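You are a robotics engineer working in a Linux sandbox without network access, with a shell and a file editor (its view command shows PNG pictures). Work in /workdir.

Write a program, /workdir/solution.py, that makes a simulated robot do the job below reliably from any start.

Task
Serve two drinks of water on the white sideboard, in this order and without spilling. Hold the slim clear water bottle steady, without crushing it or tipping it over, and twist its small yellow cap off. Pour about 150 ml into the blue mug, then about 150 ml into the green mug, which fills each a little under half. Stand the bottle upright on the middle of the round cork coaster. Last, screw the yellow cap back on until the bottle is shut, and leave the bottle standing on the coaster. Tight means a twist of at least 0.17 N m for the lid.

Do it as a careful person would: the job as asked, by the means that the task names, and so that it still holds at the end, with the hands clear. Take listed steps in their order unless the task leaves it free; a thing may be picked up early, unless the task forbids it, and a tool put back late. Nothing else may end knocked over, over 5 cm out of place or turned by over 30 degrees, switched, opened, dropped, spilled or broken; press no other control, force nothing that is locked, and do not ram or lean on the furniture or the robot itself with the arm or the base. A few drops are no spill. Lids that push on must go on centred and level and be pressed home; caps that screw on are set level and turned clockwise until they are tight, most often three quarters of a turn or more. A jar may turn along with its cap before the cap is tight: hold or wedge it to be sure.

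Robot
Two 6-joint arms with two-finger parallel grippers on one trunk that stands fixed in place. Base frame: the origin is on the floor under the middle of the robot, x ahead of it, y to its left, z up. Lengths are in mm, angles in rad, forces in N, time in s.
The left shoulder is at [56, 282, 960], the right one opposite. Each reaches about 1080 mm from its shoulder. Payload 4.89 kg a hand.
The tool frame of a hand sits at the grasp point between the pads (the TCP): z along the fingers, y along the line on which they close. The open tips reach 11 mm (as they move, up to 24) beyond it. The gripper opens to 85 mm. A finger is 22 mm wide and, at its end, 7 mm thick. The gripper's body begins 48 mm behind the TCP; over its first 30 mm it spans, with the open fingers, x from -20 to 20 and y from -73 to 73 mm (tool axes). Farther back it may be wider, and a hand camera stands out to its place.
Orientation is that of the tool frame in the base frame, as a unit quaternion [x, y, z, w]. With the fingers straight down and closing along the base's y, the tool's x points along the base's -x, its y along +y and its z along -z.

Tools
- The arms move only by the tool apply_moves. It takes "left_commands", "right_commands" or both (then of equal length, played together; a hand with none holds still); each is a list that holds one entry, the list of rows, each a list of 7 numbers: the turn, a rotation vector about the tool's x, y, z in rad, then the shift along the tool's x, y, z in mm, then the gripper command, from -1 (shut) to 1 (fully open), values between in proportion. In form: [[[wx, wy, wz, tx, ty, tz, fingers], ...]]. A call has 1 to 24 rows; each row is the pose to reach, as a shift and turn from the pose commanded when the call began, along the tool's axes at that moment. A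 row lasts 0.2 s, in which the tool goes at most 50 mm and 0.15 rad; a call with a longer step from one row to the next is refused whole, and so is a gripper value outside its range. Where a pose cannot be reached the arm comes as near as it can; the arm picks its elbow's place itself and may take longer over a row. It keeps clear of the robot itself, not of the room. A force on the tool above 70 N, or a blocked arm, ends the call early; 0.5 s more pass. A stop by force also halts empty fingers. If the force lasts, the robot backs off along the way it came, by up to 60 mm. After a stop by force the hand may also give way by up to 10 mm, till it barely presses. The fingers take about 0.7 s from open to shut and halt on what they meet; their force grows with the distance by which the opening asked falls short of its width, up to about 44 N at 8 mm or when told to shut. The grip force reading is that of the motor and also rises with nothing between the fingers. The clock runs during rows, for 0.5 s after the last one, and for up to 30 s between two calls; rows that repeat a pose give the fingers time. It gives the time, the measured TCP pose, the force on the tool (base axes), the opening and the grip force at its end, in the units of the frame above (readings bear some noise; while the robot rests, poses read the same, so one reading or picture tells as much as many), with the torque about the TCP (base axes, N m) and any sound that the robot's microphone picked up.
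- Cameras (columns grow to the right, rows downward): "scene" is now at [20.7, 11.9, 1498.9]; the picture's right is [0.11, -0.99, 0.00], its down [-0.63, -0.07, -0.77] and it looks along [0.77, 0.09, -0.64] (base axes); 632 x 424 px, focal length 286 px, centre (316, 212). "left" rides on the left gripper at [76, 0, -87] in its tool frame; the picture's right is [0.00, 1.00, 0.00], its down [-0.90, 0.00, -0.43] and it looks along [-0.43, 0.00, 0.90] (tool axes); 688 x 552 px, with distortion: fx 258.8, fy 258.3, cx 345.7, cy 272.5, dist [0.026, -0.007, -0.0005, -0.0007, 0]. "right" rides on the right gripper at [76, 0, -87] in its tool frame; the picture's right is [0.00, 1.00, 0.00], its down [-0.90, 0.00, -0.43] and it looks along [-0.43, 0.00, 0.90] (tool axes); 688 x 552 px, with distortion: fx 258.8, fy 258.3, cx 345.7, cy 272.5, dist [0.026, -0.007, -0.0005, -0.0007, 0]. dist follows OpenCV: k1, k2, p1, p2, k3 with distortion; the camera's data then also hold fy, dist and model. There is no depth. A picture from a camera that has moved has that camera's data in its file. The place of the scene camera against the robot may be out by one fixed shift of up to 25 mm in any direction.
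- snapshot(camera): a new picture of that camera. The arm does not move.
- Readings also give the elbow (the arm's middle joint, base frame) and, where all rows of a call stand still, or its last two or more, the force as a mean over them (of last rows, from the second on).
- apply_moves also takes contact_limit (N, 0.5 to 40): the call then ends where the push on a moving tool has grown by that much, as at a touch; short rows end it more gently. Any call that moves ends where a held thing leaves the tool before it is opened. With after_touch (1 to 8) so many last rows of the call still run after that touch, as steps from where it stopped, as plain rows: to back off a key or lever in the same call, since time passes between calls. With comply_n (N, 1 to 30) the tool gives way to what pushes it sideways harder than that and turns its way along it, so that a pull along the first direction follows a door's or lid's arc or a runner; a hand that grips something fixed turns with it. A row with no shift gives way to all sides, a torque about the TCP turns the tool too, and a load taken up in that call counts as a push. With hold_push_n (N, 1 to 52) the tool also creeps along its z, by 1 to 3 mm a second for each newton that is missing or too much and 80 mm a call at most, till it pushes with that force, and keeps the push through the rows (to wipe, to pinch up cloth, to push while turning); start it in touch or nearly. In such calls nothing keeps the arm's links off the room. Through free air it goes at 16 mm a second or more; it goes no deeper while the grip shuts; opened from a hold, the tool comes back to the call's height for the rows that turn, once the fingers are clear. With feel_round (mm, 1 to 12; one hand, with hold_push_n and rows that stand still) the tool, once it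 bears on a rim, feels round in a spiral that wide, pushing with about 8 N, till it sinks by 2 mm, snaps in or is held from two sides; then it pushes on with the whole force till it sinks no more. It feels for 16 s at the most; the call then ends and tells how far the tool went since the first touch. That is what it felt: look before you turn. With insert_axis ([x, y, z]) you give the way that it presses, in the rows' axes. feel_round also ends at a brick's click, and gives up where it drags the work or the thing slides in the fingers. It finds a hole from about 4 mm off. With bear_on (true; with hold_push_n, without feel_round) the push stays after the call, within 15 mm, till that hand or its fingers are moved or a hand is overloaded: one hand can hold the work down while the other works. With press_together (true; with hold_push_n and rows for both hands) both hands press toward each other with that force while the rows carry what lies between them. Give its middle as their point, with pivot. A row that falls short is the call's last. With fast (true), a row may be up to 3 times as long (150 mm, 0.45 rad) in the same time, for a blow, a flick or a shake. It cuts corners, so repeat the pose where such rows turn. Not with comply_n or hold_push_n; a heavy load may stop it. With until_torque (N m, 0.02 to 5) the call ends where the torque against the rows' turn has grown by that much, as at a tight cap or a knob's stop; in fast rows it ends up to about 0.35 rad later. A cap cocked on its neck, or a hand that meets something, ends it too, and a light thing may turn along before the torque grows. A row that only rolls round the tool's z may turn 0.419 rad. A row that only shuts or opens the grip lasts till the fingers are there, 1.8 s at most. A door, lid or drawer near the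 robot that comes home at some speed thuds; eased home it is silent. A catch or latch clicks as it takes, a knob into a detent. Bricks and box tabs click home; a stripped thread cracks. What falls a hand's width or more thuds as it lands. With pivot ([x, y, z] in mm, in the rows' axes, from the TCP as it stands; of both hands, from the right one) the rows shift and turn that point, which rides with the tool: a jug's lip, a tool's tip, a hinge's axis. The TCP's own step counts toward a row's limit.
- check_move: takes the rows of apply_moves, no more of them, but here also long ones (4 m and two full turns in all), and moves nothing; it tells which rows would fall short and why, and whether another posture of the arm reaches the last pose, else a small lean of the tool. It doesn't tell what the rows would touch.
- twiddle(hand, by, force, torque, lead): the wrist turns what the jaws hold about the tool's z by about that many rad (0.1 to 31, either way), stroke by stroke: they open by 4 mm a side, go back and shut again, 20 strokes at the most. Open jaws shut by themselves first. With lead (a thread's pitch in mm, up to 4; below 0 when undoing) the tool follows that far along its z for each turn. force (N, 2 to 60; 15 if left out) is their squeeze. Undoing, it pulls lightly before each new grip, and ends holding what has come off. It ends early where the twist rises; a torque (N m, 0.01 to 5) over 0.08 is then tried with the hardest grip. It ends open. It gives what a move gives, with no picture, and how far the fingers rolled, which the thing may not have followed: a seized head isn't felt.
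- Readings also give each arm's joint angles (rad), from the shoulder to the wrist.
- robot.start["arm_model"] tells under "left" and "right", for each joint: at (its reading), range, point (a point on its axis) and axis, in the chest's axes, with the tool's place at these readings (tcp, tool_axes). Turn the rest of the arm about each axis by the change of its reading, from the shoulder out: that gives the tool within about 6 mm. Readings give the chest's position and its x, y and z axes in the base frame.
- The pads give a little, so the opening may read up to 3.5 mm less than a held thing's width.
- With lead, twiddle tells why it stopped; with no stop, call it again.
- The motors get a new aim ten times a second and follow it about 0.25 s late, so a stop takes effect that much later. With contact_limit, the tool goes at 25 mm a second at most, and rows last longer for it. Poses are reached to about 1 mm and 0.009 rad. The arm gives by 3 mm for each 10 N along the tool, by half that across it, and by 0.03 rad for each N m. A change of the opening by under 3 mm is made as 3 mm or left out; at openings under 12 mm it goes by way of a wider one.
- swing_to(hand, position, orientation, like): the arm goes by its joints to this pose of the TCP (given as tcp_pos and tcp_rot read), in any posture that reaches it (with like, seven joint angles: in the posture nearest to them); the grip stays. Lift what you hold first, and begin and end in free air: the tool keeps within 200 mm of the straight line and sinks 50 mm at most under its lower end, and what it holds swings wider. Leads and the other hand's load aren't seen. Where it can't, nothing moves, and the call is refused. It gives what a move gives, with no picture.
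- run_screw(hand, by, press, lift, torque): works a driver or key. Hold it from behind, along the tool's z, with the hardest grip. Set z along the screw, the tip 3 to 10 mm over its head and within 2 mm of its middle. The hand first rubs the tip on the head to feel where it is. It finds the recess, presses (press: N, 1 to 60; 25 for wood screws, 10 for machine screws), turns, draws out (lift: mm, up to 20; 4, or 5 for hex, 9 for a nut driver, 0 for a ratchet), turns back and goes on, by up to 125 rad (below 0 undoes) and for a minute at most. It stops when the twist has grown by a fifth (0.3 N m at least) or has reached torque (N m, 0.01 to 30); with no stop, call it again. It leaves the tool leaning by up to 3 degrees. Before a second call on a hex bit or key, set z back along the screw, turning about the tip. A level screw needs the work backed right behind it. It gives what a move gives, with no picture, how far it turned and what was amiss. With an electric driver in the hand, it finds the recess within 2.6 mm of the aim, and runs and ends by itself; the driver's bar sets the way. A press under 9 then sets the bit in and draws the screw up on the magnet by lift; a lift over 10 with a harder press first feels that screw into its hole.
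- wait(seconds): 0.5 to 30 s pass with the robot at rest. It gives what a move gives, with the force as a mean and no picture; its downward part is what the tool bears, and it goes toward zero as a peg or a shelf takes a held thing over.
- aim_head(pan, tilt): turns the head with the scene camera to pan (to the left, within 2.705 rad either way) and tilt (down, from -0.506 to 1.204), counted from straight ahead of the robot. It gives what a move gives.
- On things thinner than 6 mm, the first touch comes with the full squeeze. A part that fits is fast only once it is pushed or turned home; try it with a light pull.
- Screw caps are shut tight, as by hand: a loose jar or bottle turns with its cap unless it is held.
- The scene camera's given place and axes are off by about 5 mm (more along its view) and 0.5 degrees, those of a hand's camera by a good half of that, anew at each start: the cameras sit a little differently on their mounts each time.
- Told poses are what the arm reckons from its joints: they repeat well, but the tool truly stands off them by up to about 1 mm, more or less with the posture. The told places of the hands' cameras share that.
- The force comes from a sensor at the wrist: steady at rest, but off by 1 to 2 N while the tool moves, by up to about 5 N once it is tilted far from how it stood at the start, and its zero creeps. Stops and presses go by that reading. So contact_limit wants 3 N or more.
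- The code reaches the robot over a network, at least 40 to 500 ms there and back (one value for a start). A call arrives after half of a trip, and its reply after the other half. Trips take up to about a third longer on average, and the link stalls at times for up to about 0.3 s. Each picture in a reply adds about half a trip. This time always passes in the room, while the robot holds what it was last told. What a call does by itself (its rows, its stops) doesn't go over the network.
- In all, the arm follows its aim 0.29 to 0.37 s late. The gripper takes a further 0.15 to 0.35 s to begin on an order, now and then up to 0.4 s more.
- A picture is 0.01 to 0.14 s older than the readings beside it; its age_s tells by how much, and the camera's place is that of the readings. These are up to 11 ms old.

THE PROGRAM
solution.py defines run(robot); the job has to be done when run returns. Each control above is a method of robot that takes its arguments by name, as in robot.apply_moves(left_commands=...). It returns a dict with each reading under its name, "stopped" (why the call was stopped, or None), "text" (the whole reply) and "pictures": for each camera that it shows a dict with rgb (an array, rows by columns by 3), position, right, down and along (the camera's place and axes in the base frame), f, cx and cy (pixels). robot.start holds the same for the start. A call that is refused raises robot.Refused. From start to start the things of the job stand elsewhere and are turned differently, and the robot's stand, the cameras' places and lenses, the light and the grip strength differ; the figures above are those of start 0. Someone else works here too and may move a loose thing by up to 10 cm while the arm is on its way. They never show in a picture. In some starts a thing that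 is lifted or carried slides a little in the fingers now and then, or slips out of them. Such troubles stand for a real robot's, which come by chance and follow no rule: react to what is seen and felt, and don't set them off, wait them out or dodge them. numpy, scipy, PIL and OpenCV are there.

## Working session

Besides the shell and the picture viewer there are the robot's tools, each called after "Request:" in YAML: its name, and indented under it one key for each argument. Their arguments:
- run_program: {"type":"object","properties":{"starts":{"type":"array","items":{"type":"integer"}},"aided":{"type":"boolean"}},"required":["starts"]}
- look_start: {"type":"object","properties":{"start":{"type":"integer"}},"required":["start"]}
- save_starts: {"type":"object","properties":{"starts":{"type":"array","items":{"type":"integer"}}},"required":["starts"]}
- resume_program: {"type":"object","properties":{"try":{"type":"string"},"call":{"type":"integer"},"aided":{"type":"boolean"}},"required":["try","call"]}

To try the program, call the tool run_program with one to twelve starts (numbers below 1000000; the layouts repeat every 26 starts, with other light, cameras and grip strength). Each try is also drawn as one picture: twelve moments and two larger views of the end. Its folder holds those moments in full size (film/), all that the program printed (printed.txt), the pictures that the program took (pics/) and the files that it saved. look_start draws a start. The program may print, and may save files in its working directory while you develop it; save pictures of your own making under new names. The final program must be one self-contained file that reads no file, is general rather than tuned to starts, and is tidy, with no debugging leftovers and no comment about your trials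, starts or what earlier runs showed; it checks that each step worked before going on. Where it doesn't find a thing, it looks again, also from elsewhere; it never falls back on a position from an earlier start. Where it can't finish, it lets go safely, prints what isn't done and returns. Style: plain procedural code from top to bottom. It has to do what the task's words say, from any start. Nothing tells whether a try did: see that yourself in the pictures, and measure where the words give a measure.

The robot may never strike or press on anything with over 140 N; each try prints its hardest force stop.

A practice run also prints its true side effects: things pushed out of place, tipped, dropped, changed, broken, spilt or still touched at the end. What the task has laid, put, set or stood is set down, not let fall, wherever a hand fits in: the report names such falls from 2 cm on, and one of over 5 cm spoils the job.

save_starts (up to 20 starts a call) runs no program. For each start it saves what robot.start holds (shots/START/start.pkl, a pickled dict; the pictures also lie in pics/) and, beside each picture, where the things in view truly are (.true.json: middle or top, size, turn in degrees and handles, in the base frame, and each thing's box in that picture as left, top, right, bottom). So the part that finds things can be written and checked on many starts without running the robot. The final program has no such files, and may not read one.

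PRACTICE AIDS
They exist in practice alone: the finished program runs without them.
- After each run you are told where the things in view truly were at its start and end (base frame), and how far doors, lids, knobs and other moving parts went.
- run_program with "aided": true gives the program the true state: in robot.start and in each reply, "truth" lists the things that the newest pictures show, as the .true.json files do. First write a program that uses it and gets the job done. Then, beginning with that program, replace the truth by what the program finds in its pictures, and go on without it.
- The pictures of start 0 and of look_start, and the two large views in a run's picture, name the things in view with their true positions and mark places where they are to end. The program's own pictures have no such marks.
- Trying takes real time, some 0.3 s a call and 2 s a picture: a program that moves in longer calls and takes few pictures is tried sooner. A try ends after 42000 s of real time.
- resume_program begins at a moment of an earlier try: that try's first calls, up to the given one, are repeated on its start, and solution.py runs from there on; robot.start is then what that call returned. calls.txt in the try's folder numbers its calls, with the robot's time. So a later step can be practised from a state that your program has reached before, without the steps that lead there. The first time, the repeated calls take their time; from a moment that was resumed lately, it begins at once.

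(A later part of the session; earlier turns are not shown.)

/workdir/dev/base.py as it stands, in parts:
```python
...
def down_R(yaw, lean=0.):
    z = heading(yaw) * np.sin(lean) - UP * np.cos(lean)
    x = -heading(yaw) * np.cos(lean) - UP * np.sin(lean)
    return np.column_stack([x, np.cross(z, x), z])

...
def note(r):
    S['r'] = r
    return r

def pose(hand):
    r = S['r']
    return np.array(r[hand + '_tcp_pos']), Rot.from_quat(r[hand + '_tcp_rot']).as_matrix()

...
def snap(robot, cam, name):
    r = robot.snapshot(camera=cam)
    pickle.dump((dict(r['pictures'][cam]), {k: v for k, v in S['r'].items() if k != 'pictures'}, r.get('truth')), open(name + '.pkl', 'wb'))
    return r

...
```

View /tmp/m.png

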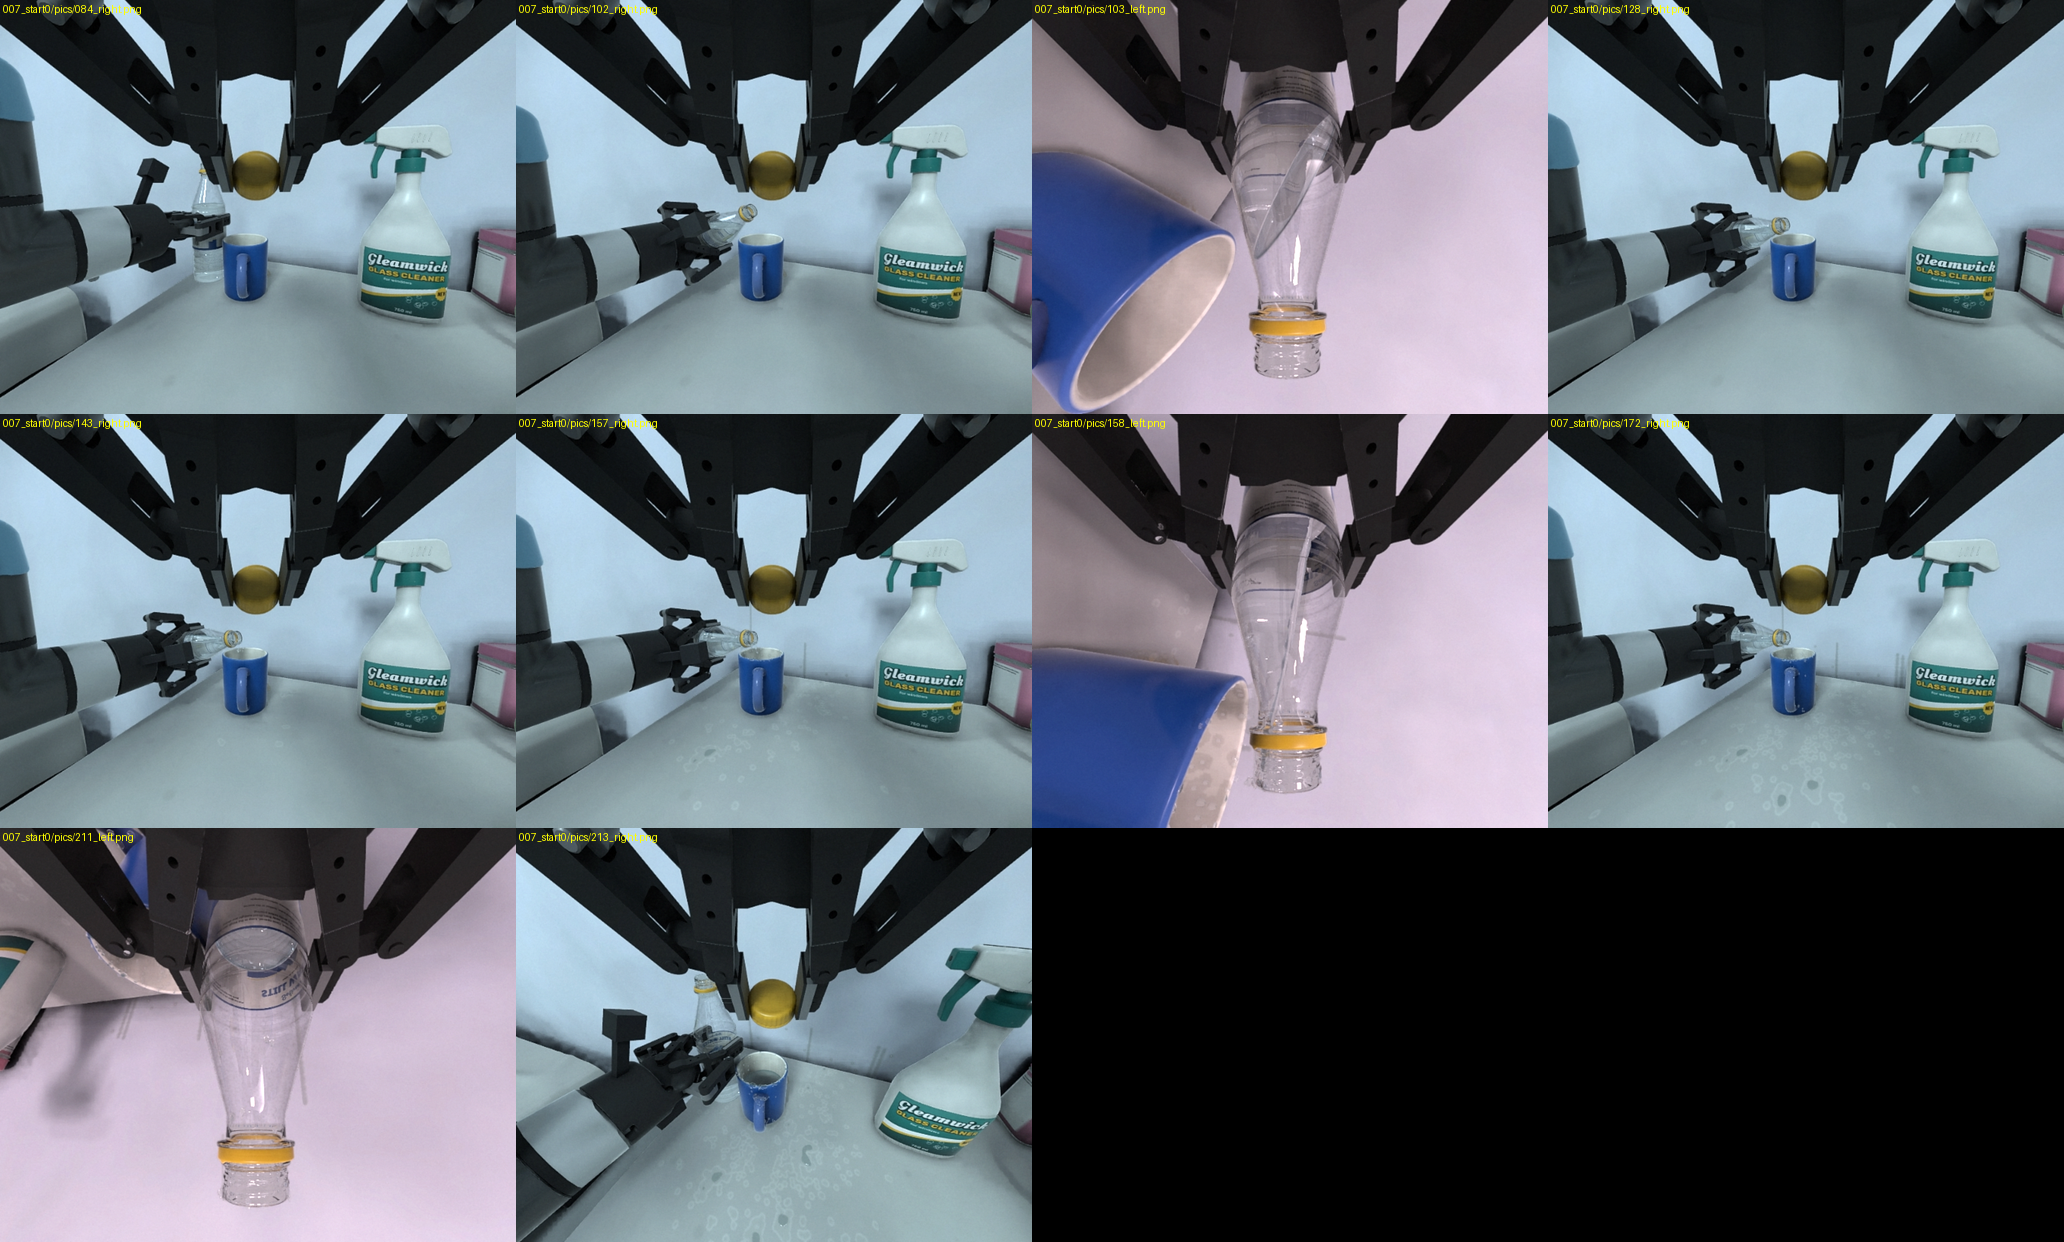

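```bash
cd /workdir/runs/007_start0; ls -l --time-style=full-iso . pics film | awk '{print $7,$9}' | grep -v json | tr '\n' ';'; echo; grep snapshot calls.txt | tr '\n' ';'; cd /workdir; python3 - <<'E'
from PIL import Image
import numpy as np
P='runs/007_start0/pics/'
def g(f,box,s):
    im=Image.open(P+f).rotate(180).crop(box); a=np.array(im).astype(float); a=np.clip(a*235/np.percentile(a,99),0,255).astype('uint8')
    return Image.fromarray(a).resize((int(im.width*s),int(im.height*s)),Image.BICUBIC)
M=Image.new('RGB',(1800,1400))
M.paste(g('143_right.png',(220,260,420,552),3),(0,0))
M.paste(g('157_right.png',(220,260,420,552),3),(600,0))
M.paste(g('172_right.png',(220,260,420,552),3),(1200,0))
M.paste(g('158_left.png',(150,300,450,552),2),(0,880))
M.paste(g('213_right.png',(250,280,400,410),4),(600,880))
M.paste(g('211_left.png',(250,90,450,260),3),(1200,880))
M.save('/tmp/m.png')
E
```

```text
 ; ;00:00:00.000000000 calls.txt;02:30:30.104032125 film;00:00:00.000000000 film.png;00:46:52.722586016 p0.pkl;00:47:34.208908040 p60.pkl;00:54:33.946272349 p72.pkl;01:06:31.194377244 p76.pkl;01:27:29.738917885 p80.pkl;01:52:28.150941142 p84.pkl;02:29:37.919654976 pics;02:29:37.960668485 pm.pkl;02:29:37.960668485 printed.txt;02:29:29.597017633 q0.pkl;00:47:35.635333520 q60.pkl;01:28:04.143138393 q80.pkl;00:46:12.095164247 solution.py; ; ; ;00:00:00.000000000 00_114s.png;00:00:00.000000000 01_123s.png;00:00:00.000000000 02_140s.png;00:00:00.000000000 03_148s.png;00:00:00.000000000 04_165s.png;00:00:00.000000000 05_174s.png;00:00:00.000000000 06_194s.png;00:00:00.000000000 07_205s.png;00:00:00.000000000 08_229s.png;00:00:00.000000000 09_241s.png;00:00:00.000000000 10_269s.png;00:00:00.000000000 11_273s.png; ; ; ;00:00:00.000000000 073_right.png;00:00:00.000000000 084_right.png;00:00:00.000000000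 102_right.png;00:00:00.000000000 103_left.png;00:00:00.000000000 128_right.png;00:00:00.000000000 143_right.png;00:00:00.000000000 157_right.png;00:00:00.000000000 158_left.png;00:00:00.000000000 172_right.png;00:00:00.000000000 211_left.png;00:00:00.000000000 213_right.png;
17 38.0 s snapshot;29 67.2 s snapshot;32 70.5 s snapshot;37 77.8 s snapshot;38 78.2 s snapshot;52 111.3 s snapshot;53 111.7 s snapshot;55 114.3 s snapshot;56 114.7 s snapshot;65 133.3 s snapshot;81 154.4 s snapshot;82 154.8 s snapshot;104 180.4 s snapshot;117 195.3 s snapshot;130 210.2 s snapshot;131 210.5 s snapshot;144 225.2 s snapshot;179 270.1 s snapshot;181 272.6 s snapshot;
```

View /tmp/m.png

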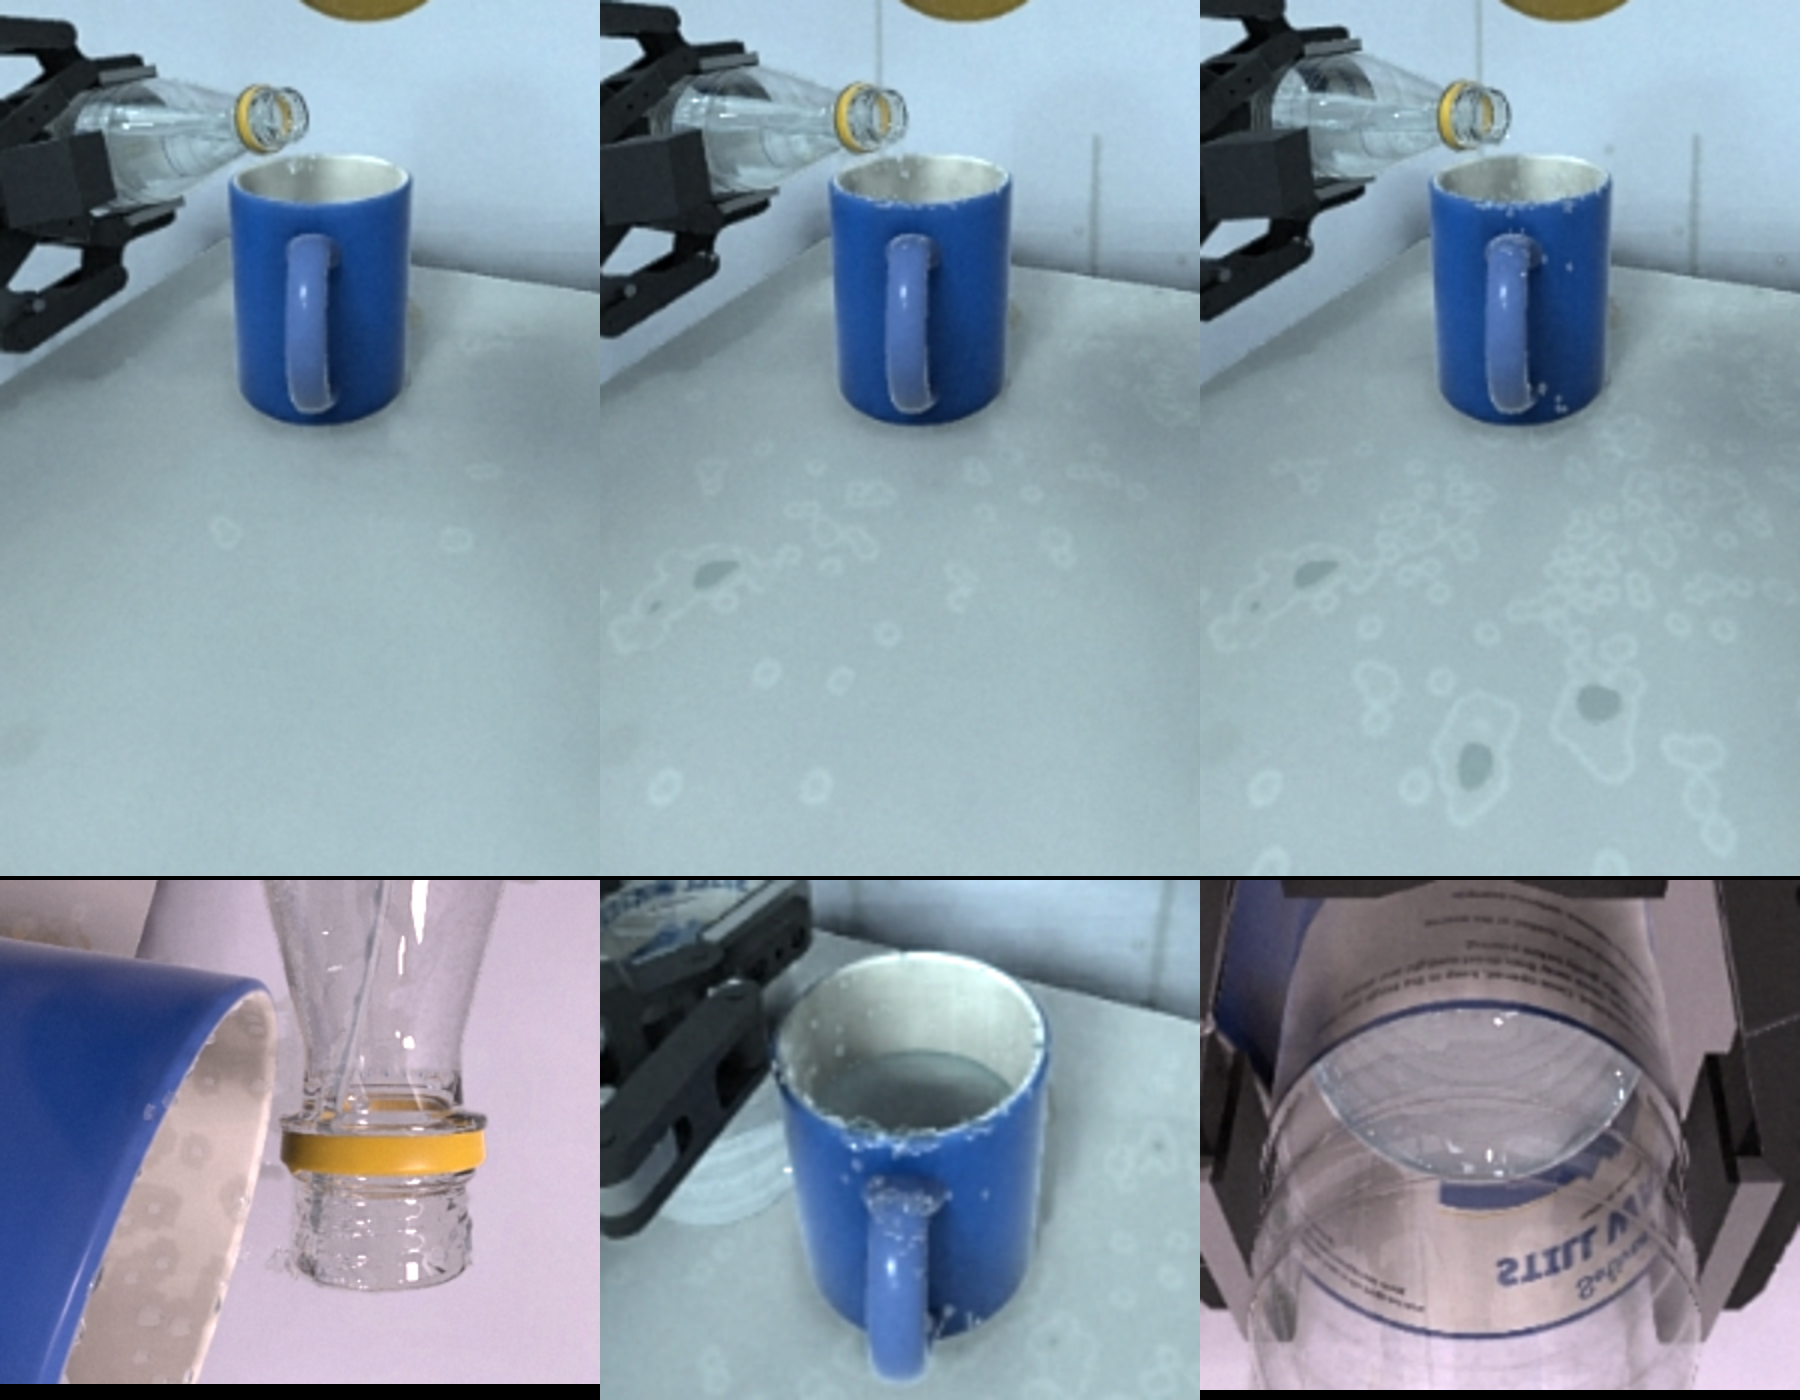

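```bash
cd /workdir
cat > dev/e6.py <<'E'
def both(robot, tg, n=8):
    cm={}
    for h,(p,R) in tg.items():
        p0,R0=pose(h); w=Rot.from_matrix(R0.T@R).as_rotvec(); d=R0.T@(np.array(p)-p0)
        cm[h+'_commands']=[[[*map(float,w*k/n),*map(float,d*k/n),1.] for k in range(1,n+1)]]
    note(robot.apply_moves(**cm))
def run(robot):
    note(robot.start)
    both(robot,{'left':([580,280,1230],down_R(-0.25,0.3)),'right':([580,-260,1230],down_R(0.25,0.3))},10)
    snap(robot,'left','s1l');snap(robot,'right','s1r')
    both(robot,{'left':([740,150,1230],down_R(-0.1,0.1)),'right':([720,-300,1230],down_R(0.1,0.1))},6)
    snap(robot,'left','s2l');snap(robot,'right','s2r')
E
cat dev/base.py dev/e6.py > solution.py
```

```text
(no output)
```

Request:
run_program:
  starts: [0,1,2,3,4,5,6,7,8,9,10,11]
  aided: true

```text
start 0: the program ran to its end; ended at 6 s after 6 calls; force stops 0; side effects: none; picture: runs/008_start0/film.png
truly, at the start (base frame, mm): still water bottle middle [723.0, 71.0, 928.0], turned 88.0 degrees; mug middle [912.0, 233.0, 869.0], turned -156.0 degrees; mug middle [925.0, -143.0, 869.0], turned 79.0 degrees; coaster middle [751.0, -55.0, 825.0], turned -15.0 degrees; lid middle [723.0, 71.0, 1032.0], turned 88.0 degrees
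truly, at the end (base frame, mm): still water bottle middle [723.0, 71.0, 928.0], turned 88.0 degrees; mug middle [912.0, 233.0, 869.0], turned -156.0 degrees; mug middle [925.0, -143.0, 869.0], turned 79.0 degrees; coaster middle [751.0, -55.0, 825.0], turned -15.0 degrees; lid middle [723.0, 71.0, 1032.0], turned 88.0 degrees; spray bottle trigger middle [979.0, 48.0, 1047.0], turned to -0.0 degrees (shut 0.0, open 20.0); spray bottle middle [982.0, 11.0, 957.0], turned -85.0 degrees
truly, parts that move: spray bottle trigger turns from 0 (shut) to 20 (open) degrees: -0 at the start, -0 to -0 on the way, -0 at the end

start 1: the program ran to its end; ended at 7 s after 6 calls; force stops 0; side effects: none; picture: runs/008_start1/film.png
truly, at the start (base frame, mm): still water bottle middle [603.0, 347.0, 931.0], turned 160.0 degrees; mug middle [639.0, 191.0, 872.0], turned 35.0 degrees; mug middle [818.0, 80.0, 872.0], turned -125.0 degrees; coaster middle [685.0, -148.0, 827.0], turned -13.0 degrees; lid middle [603.0, 347.0, 1034.0], turned 160.0 degrees
truly, at the end (base frame, mm): still water bottle middle [603.0, 347.0, 931.0], turned 160.0 degrees; mug middle [639.0, 191.0, 872.0], turned 35.0 degrees; mug middle [818.0, 80.0, 872.0], turned -125.0 degrees; coaster middle [685.0, -148.0, 827.0], turned -13.0 degrees; spray bottle trigger middle [931.0, 94.0, 1049.0], turned to -0.0 degrees (shut 0.0, open 20.0); lid middle [603.0, 347.0, 1034.0], turned 160.0 degrees; teapot lid middle [947.0, -318.0, 953.0], turned -83.0 degrees; spray bottle middle [935.0, 57.0, 959.0], turned -83.0 degrees; sugar bowl lid middle [812.0, -421.0, 861.0], turned 7.0 degrees; sugar bowl middle [812.0, -421.0, 857.0], turned 7.0 degrees; teapot middle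 [947.0, -314.0, 883.0], turned -83.0 degrees; water jug middle [817.0, -581.0, 929.0], turned -83.0 degrees; lid middle [962.0, -92.0, 931.0], turned -78.0 degrees; flask cup middle [1019.0, -587.0, 1056.0], turned -83.0 degrees
truly, parts that move: spray bottle trigger turns from 0 (shut) to 20 (open) degrees: -0 at the start, -0 to -0 on the way, -0 at the end

start 2: the program ran to its end; ended at 6 s after 6 calls; force stops 0; side effects: none; picture: runs/008_start2/film.png
truly, at the start (base frame, mm): still water bottle middle [903.0, 265.0, 926.0], turned -147.0 degrees; mug middle [1020.0, 174.0, 867.0], turned -68.0 degrees; mug middle [771.0, -20.0, 867.0], turned -31.0 degrees; coaster middle [839.0, -270.0, 822.0], turned -100.0 degrees
truly, at the end (base frame, mm): still water bottle middle [903.0, 265.0, 926.0], turned -147.0 degrees; mug middle [1020.0, 174.0, 867.0], turned -68.0 degrees; mug middle [771.0, -20.0, 867.0], turned -31.0 degrees; coaster middle [839.0, -270.0, 822.0], turned -100.0 degrees; lid middle [903.0, 265.0, 1029.0], turned -147.0 degrees; spray bottle trigger middle [1011.0, 53.0, 1044.0], turned to -0.0 degrees (shut 0.0, open 20.0); spray bottle middle [1011.0, 17.0, 954.0], turned -89.0 degrees; teapot lid middle [1039.0, -387.0, 948.0], turned -89.0 degrees
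truly, parts that move: spray bottle trigger turns from 0 (shut) to 20 (open) degrees: -0 at the start, -0 to -0 on the way, -0 at the end

start 3: the program ran to its end; ended at 6 s after 6 calls; force stops 0; side effects: none; picture: runs/008_start3/film.png
truly, at the start (base frame, mm): still water bottle middle [801.0, 274.0, 919.0], turned -3.0 degrees; mug middle [900.0, 113.0, 860.0], turned 110.0 degrees; mug middle [781.0, -152.0, 860.0], turned -69.0 degrees; coaster middle [670.0, -291.0, 815.0], turned -107.0 degrees; lid middle [801.0, 274.0, 1022.0], turned -3.0 degrees
truly, at the end (base frame, mm): still water bottle middle [801.0, 274.0, 919.0], turned -3.0 degrees; mug middle [900.0, 113.0, 860.0], turned 110.0 degrees; mug middle [781.0, -152.0, 860.0], turned -69.0 degrees; coaster middle [670.0, -291.0, 815.0], turned -107.0 degrees; lid middle [801.0, 274.0, 1022.0], turned -3.0 degrees; teapot lid middle [886.0, -394.0, 941.0], turned -95.0 degrees; lid middle [946.0, -174.0, 920.0], turned -90.0 degrees; teapot middle [887.0, -390.0, 872.0], turned -95.0 degrees; sugar bowl lid middle [733.0, -466.0, 849.0], turned -5.0 degrees; sugar bowl middle [733.0, -466.0, 845.0], turned -5.0 degrees; spray bottle middle [946.0, -63.0, 947.0], turned -95.0 degrees
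truly, parts that move: spray bottle trigger turns from 0 (shut) to 20 (open) degrees: -0 at the start, -0 to -0 on the way, -0 at the end

start 4: the program ran to its end; ended at 7 s after 6 calls; force stops 0; side effects: none; picture: runs/008_start4/film.png
truly, at the start (base frame, mm): still water bottle middle [687.0, 302.0, 920.0], turned -112.0 degrees; mug middle [863.0, 37.0, 861.0], turned -144.0 degrees; mug middle [951.0, 237.0, 861.0], turned 83.0 degrees; coaster middle [797.0, -117.0, 817.0], turned 143.0 degrees; lid middle [687.0, 302.0, 1024.0], turned -112.0 degrees
truly, at the end (base frame, mm): still water bottle middle [687.0, 302.0, 920.0], turned -112.0 degrees; mug middle [863.0, 37.0, 861.0], turned -144.0 degrees; mug middle [951.0, 237.0, 861.0], turned 83.0 degrees; coaster middle [797.0, -117.0, 817.0], turned 143.0 degrees; lid middle [687.0, 302.0, 1024.0], turned -112.0 degrees; spray bottle trigger middle [997.0, 123.0, 1039.0], turned to -0.0 degrees (shut 0.0, open 20.0); spray bottle middle [1000.0, 86.0, 949.0], turned -86.0 degrees; teapot lid middle [1034.0, -316.0, 943.0], turned -86.0 degrees; sugar bowl lid middle [895.0, -413.0, 850.0], turned 4.0 degrees; sugar bowl middle [895.0, -413.0, 846.0], turned 4.0 degrees
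truly, parts that move: spray bottle trigger turns from 0 (shut) to 20 (open) degrees: -0 at the start, -0 to -0 on the way, -0 at the end

start 5: the program ran to its end; ended at 6 s after 6 calls; force stops 0; side effects: none; picture: runs/008_start5/film.png
truly, at the start (base frame, mm): still water bottle middle [843.0, 288.0, 921.0], turned 62.0 degrees; mug middle [724.0, 3.0, 862.0], turned 111.0 degrees; mug middle [867.0, 89.0, 862.0], turned 55.0 degrees; coaster middle [766.0, -316.0, 818.0], turned -15.0 degrees; lid middle [843.0, 288.0, 1025.0], turned 62.0 degrees
truly, at the end (base frame, mm): still water bottle middle [843.0, 288.0, 921.0], turned 62.0 degrees; mug middle [724.0, 3.0, 862.0], turned 111.0 degrees; mug middle [867.0, 89.0, 862.0], turned 55.0 degrees; coaster middle [766.0, -316.0, 818.0], turned -15.0 degrees; lid middle [843.0, 288.0, 1025.0], turned 62.0 degrees; spray bottle trigger middle [998.0, 39.0, 1040.0], turned to -0.0 degrees (shut 0.0, open 20.0); teapot lid middle [1019.0, -401.0, 944.0], turned -89.0 degrees; spray bottle middle [999.0, 3.0, 950.0], turned -89.0 degrees
truly, parts that move: spray bottle trigger turns from 0 (shut) to 20 (open) degrees: -0 at the start, -0 to -0 on the way, -0 at the end

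start 6: the program ran to its end; ended at 6 s after 6 calls; force stops 0; side effects: none; picture: runs/008_start6/film.png
truly, at the start (base frame, mm): still water bottle middle [966.0, 192.0, 919.0], turned 92.0 degrees; mug middle [1045.0, 42.0, 860.0], turned -31.0 degrees; mug middle [768.0, -333.0, 860.0], turned -11.0 degrees; coaster middle [891.0, -117.0, 815.0], turned 82.0 degrees
truly, at the end (base frame, mm): still water bottle middle [966.0, 192.0, 919.0], turned 92.0 degrees; mug middle [1045.0, 42.0, 860.0], turned -31.0 degrees; mug middle [768.0, -333.0, 860.0], turned -11.0 degrees; coaster middle [891.0, -117.0, 815.0], turned 82.0 degrees; lid middle [966.0, 192.0, 1022.0], turned 92.0 degrees; spray bottle trigger middle [986.0, -103.0, 1038.0], turned to -0.0 degrees (shut 0.0, open 20.0); lid middle [982.0, -272.0, 920.0], turned -90.0 degrees; teapot lid middle [924.0, -491.0, 941.0], turned -95.0 degrees; spray bottle middle [983.0, -140.0, 947.0], turned -95.0 degrees
truly, parts that move: spray bottle trigger turns from 0 (shut) to 20 (open) degrees: -0 at the start, -0 to -0 on the way, -0 at the end

start 7: the program ran to its end; ended at 7 s after 6 calls; force stops 0; side effects: none; picture: runs/008_start7/film.png
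truly, at the start (base frame, mm): still water bottle middle [867.0, 362.0, 919.0], turned -63.0 degrees; mug middle [993.0, 221.0, 860.0], turned 72.0 degrees; mug middle [753.0, 162.0, 860.0], turned 21.0 degrees; coaster middle [816.0, -171.0, 816.0], turned 42.0 degrees; lid middle [867.0, 362.0, 1023.0], turned -63.0 degrees
truly, at the end (base frame, mm): still water bottle middle [867.0, 362.0, 919.0], turned -63.0 degrees; mug middle [993.0, 221.0, 860.0], turned 72.0 degrees; mug middle [753.0, 162.0, 860.0], turned 21.0 degrees; coaster middle [816.0, -171.0, 816.0], turned 42.0 degrees; lid middle [867.0, 362.0, 1023.0], turned -63.0 degrees; spray bottle trigger middle [991.0, 76.0, 1038.0], turned to -0.0 degrees (shut 0.0, open 20.0); spray bottle middle [994.0, 40.0, 947.0], turned -84.0 degrees
truly, parts that move: spray bottle trigger turns from 0 (shut) to 20 (open) degrees: -0 at the start, -0 to -0 on the way, -0 at the end

start 8: the program ran to its end; ended at 6 s after 6 calls; force stops 0; side effects: none; picture: runs/008_start8/film.png
truly, at the start (base frame, mm): still water bottle middle [863.0, 173.0, 921.0], turned 22.0 degrees; mug middle [833.0, 282.0, 862.0], turned -176.0 degrees; mug middle [707.0, -38.0, 862.0], turned 102.0 degrees; coaster middle [711.0, -242.0, 818.0], turned -73.0 degrees
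truly, at the end (base frame, mm): still water bottle middle [863.0, 173.0, 921.0], turned 22.0 degrees; mug middle [833.0, 282.0, 862.0], turned -176.0 degrees; mug middle [707.0, -38.0, 862.0], turned 102.0 degrees; coaster middle [711.0, -242.0, 818.0], turned -73.0 degrees; lid middle [863.0, 173.0, 1025.0], turned 22.0 degrees; spray bottle trigger middle [970.0, 40.0, 1040.0], turned to -0.0 degrees (shut 0.0, open 20.0); teapot lid middle [942.0, -331.0, 944.0], turned -90.0 degrees; sugar bowl lid middle [797.0, -419.0, 851.0], turned 0.0 degrees; sugar bowl middle [797.0, -419.0, 847.0], turned 0.0 degrees; spray bottle middle [970.0, 3.0, 949.0], turned -90.0 degrees; teapot middle [942.0, -327.0, 874.0], turned -90.0 degrees; water jug middle [784.0, -579.0, 920.0], turned -90.0 degrees; lid middle [981.0, -108.0, 922.0], turned -85.0 degrees
truly, parts that move: spray bottle trigger turns from 0 (shut) to 20 (open) degrees: -0 at the start, -0 to -0 on the way, -0 at the end

start 9: the program ran to its end; ended at 6 s after 6 calls; force stops 0; side effects: none; picture: runs/008_start9/film.png
truly, at the start (base frame, mm): still water bottle middle [731.0, 211.0, 919.0], turned 161.0 degrees; mug middle [962.0, -19.0, 860.0], turned 5.0 degrees; mug middle [807.0, -91.0, 860.0], turned 9.0 degrees; coaster middle [656.0, -410.0, 816.0], turned -156.0 degrees; lid middle [731.0, 211.0, 1023.0], turned 161.0 degrees
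truly, at the end (base frame, mm): still water bottle middle [731.0, 211.0, 919.0], turned 161.0 degrees; mug middle [962.0, -19.0, 860.0], turned 5.0 degrees; mug middle [807.0, -91.0, 860.0], turned 9.0 degrees; coaster middle [656.0, -410.0, 816.0], turned -156.0 degrees; lid middle [731.0, 211.0, 1023.0], turned 161.0 degrees; spray bottle trigger middle [966.0, -115.0, 1038.0], turned to -0.0 degrees (shut 0.0, open 20.0); teapot lid middle [895.0, -480.0, 942.0], turned -96.0 degrees; lid middle [959.0, -262.0, 920.0], turned -91.0 degrees; spray bottle middle [962.0, -151.0, 948.0], turned -96.0 degrees; teapot middle [895.0, -476.0, 872.0], turned -96.0 degrees; tea tin middle [959.0, -262.0, 869.0], turned -91.0 degrees
truly, parts that move: spray bottle trigger turns from 0 (shut) to 20 (open) degrees: -0 at the start, -0 to -0 on the way, -0 at the end

start 10: the program ran to its end; ended at 5 s after 6 calls; force stops 0; side effects: none; picture: runs/008_start10/film.png
truly, at the start (base frame, mm): still water bottle middle [973.0, 284.0, 918.0], turned 49.0 degrees; mug middle [965.0, 139.0, 859.0], turned -155.0 degrees; mug middle [693.0, -1.0, 859.0], turned 109.0 degrees; coaster middle [774.0, -261.0, 815.0], turned 82.0 degrees
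truly, at the end (base frame, mm): still water bottle middle [973.0, 284.0, 918.0], turned 49.0 degrees; mug middle [965.0, 139.0, 859.0], turned -155.0 degrees; mug middle [693.0, -1.0, 859.0], turned 109.0 degrees; coaster middle [774.0, -261.0, 815.0], turned 82.0 degrees; spray bottle trigger middle [941.0, 18.0, 1037.0], turned to -0.0 degrees (shut 0.0, open 20.0); lid middle [973.0, 284.0, 1022.0], turned 49.0 degrees; teapot lid middle [976.0, -423.0, 941.0], turned -91.0 degrees; spray bottle middle [941.0, -19.0, 947.0], turned -91.0 degrees; lid middle [1019.0, -200.0, 919.0], turned -86.0 degrees
truly, parts that move: spray bottle trigger turns from 0 (shut) to 20 (open) degrees: -0 at the start, -0 to -0 on the way, -0 at the end

start 11: the program ran to its end; ended at 6 s after 6 calls; force stops 0; side effects: none; picture: runs/008_start11/film.png
truly, at the start (base frame, mm): still water bottle middle [799.0, 325.0, 926.0], turned 59.0 degrees; mug middle [971.0, 262.0, 867.0], turned -42.0 degrees; mug middle [765.0, -20.0, 867.0], turned -98.0 degrees; coaster middle [729.0, -249.0, 822.0], turned -136.0 degrees; lid middle [799.0, 325.0, 1029.0], turned 59.0 degrees
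truly, at the end (base frame, mm): still water bottle middle [799.0, 325.0, 926.0], turned 59.0 degrees; mug middle [971.0, 262.0, 867.0], turned -42.0 degrees; mug middle [765.0, -20.0, 867.0], turned -98.0 degrees; coaster middle [729.0, -249.0, 822.0], turned -136.0 degrees; lid middle [799.0, 325.0, 1029.0], turned 59.0 degrees; spray bottle trigger middle [954.0, 69.0, 1044.0], turned to -0.0 degrees (shut 0.0, open 20.0); teapot lid middle [934.0, -308.0, 948.0], turned -88.0 degrees; sugar bowl lid middle [790.0, -398.0, 856.0], turned 2.0 degrees; spray bottle middle [955.0, 32.0, 954.0], turned -88.0 degrees; sugar bowl middle [790.0, -398.0, 852.0], turned 2.0 degrees; water jug middle [781.0, -558.0, 924.0], turned -88.0 degrees; teapot middle [934.0, -304.0, 879.0], turned -88.0 degrees; lid middle [968.0, -83.0, 926.0], turned -83.0 degrees; flask cup middle [982.0, -618.0, 1051.0], turned -88.0 degrees
truly, parts that move: spray bottle trigger turns from 0 (shut) to 20 (open) degrees: -0 at the start, -0 to -0 on the way, -0 at the end
```

```bash
cd /workdir; for d in runs/008*; do echo $d $(stat -c %y $d/solution.py $d/s1l.pkl $d/s2r.pkl | cut -c12-19); done
```

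```text
runs/008_start0 02:33:41 02:33:46 02:33:52
runs/008_start1 02:33:41 02:33:47 02:33:53
runs/008_start10 02:34:04 02:34:09 02:34:14
runs/008_start11 02:34:04 02:34:09 02:34:15
runs/008_start2 02:34:29 02:34:34 02:34:39
runs/008_start3 02:33:41 02:33:46 02:33:51
runs/008_start4 02:34:29 02:34:34 02:34:41
runs/008_start5 02:34:05 02:34:09 02:34:15
runs/008_start6 02:34:04 02:34:09 02:34:14
runs/008_start7 02:33:41 02:33:46 02:33:53
runs/008_start8 02:34:29 02:34:34 02:34:40
runs/008_start9 02:34:29 02:34:34 02:34:40
```

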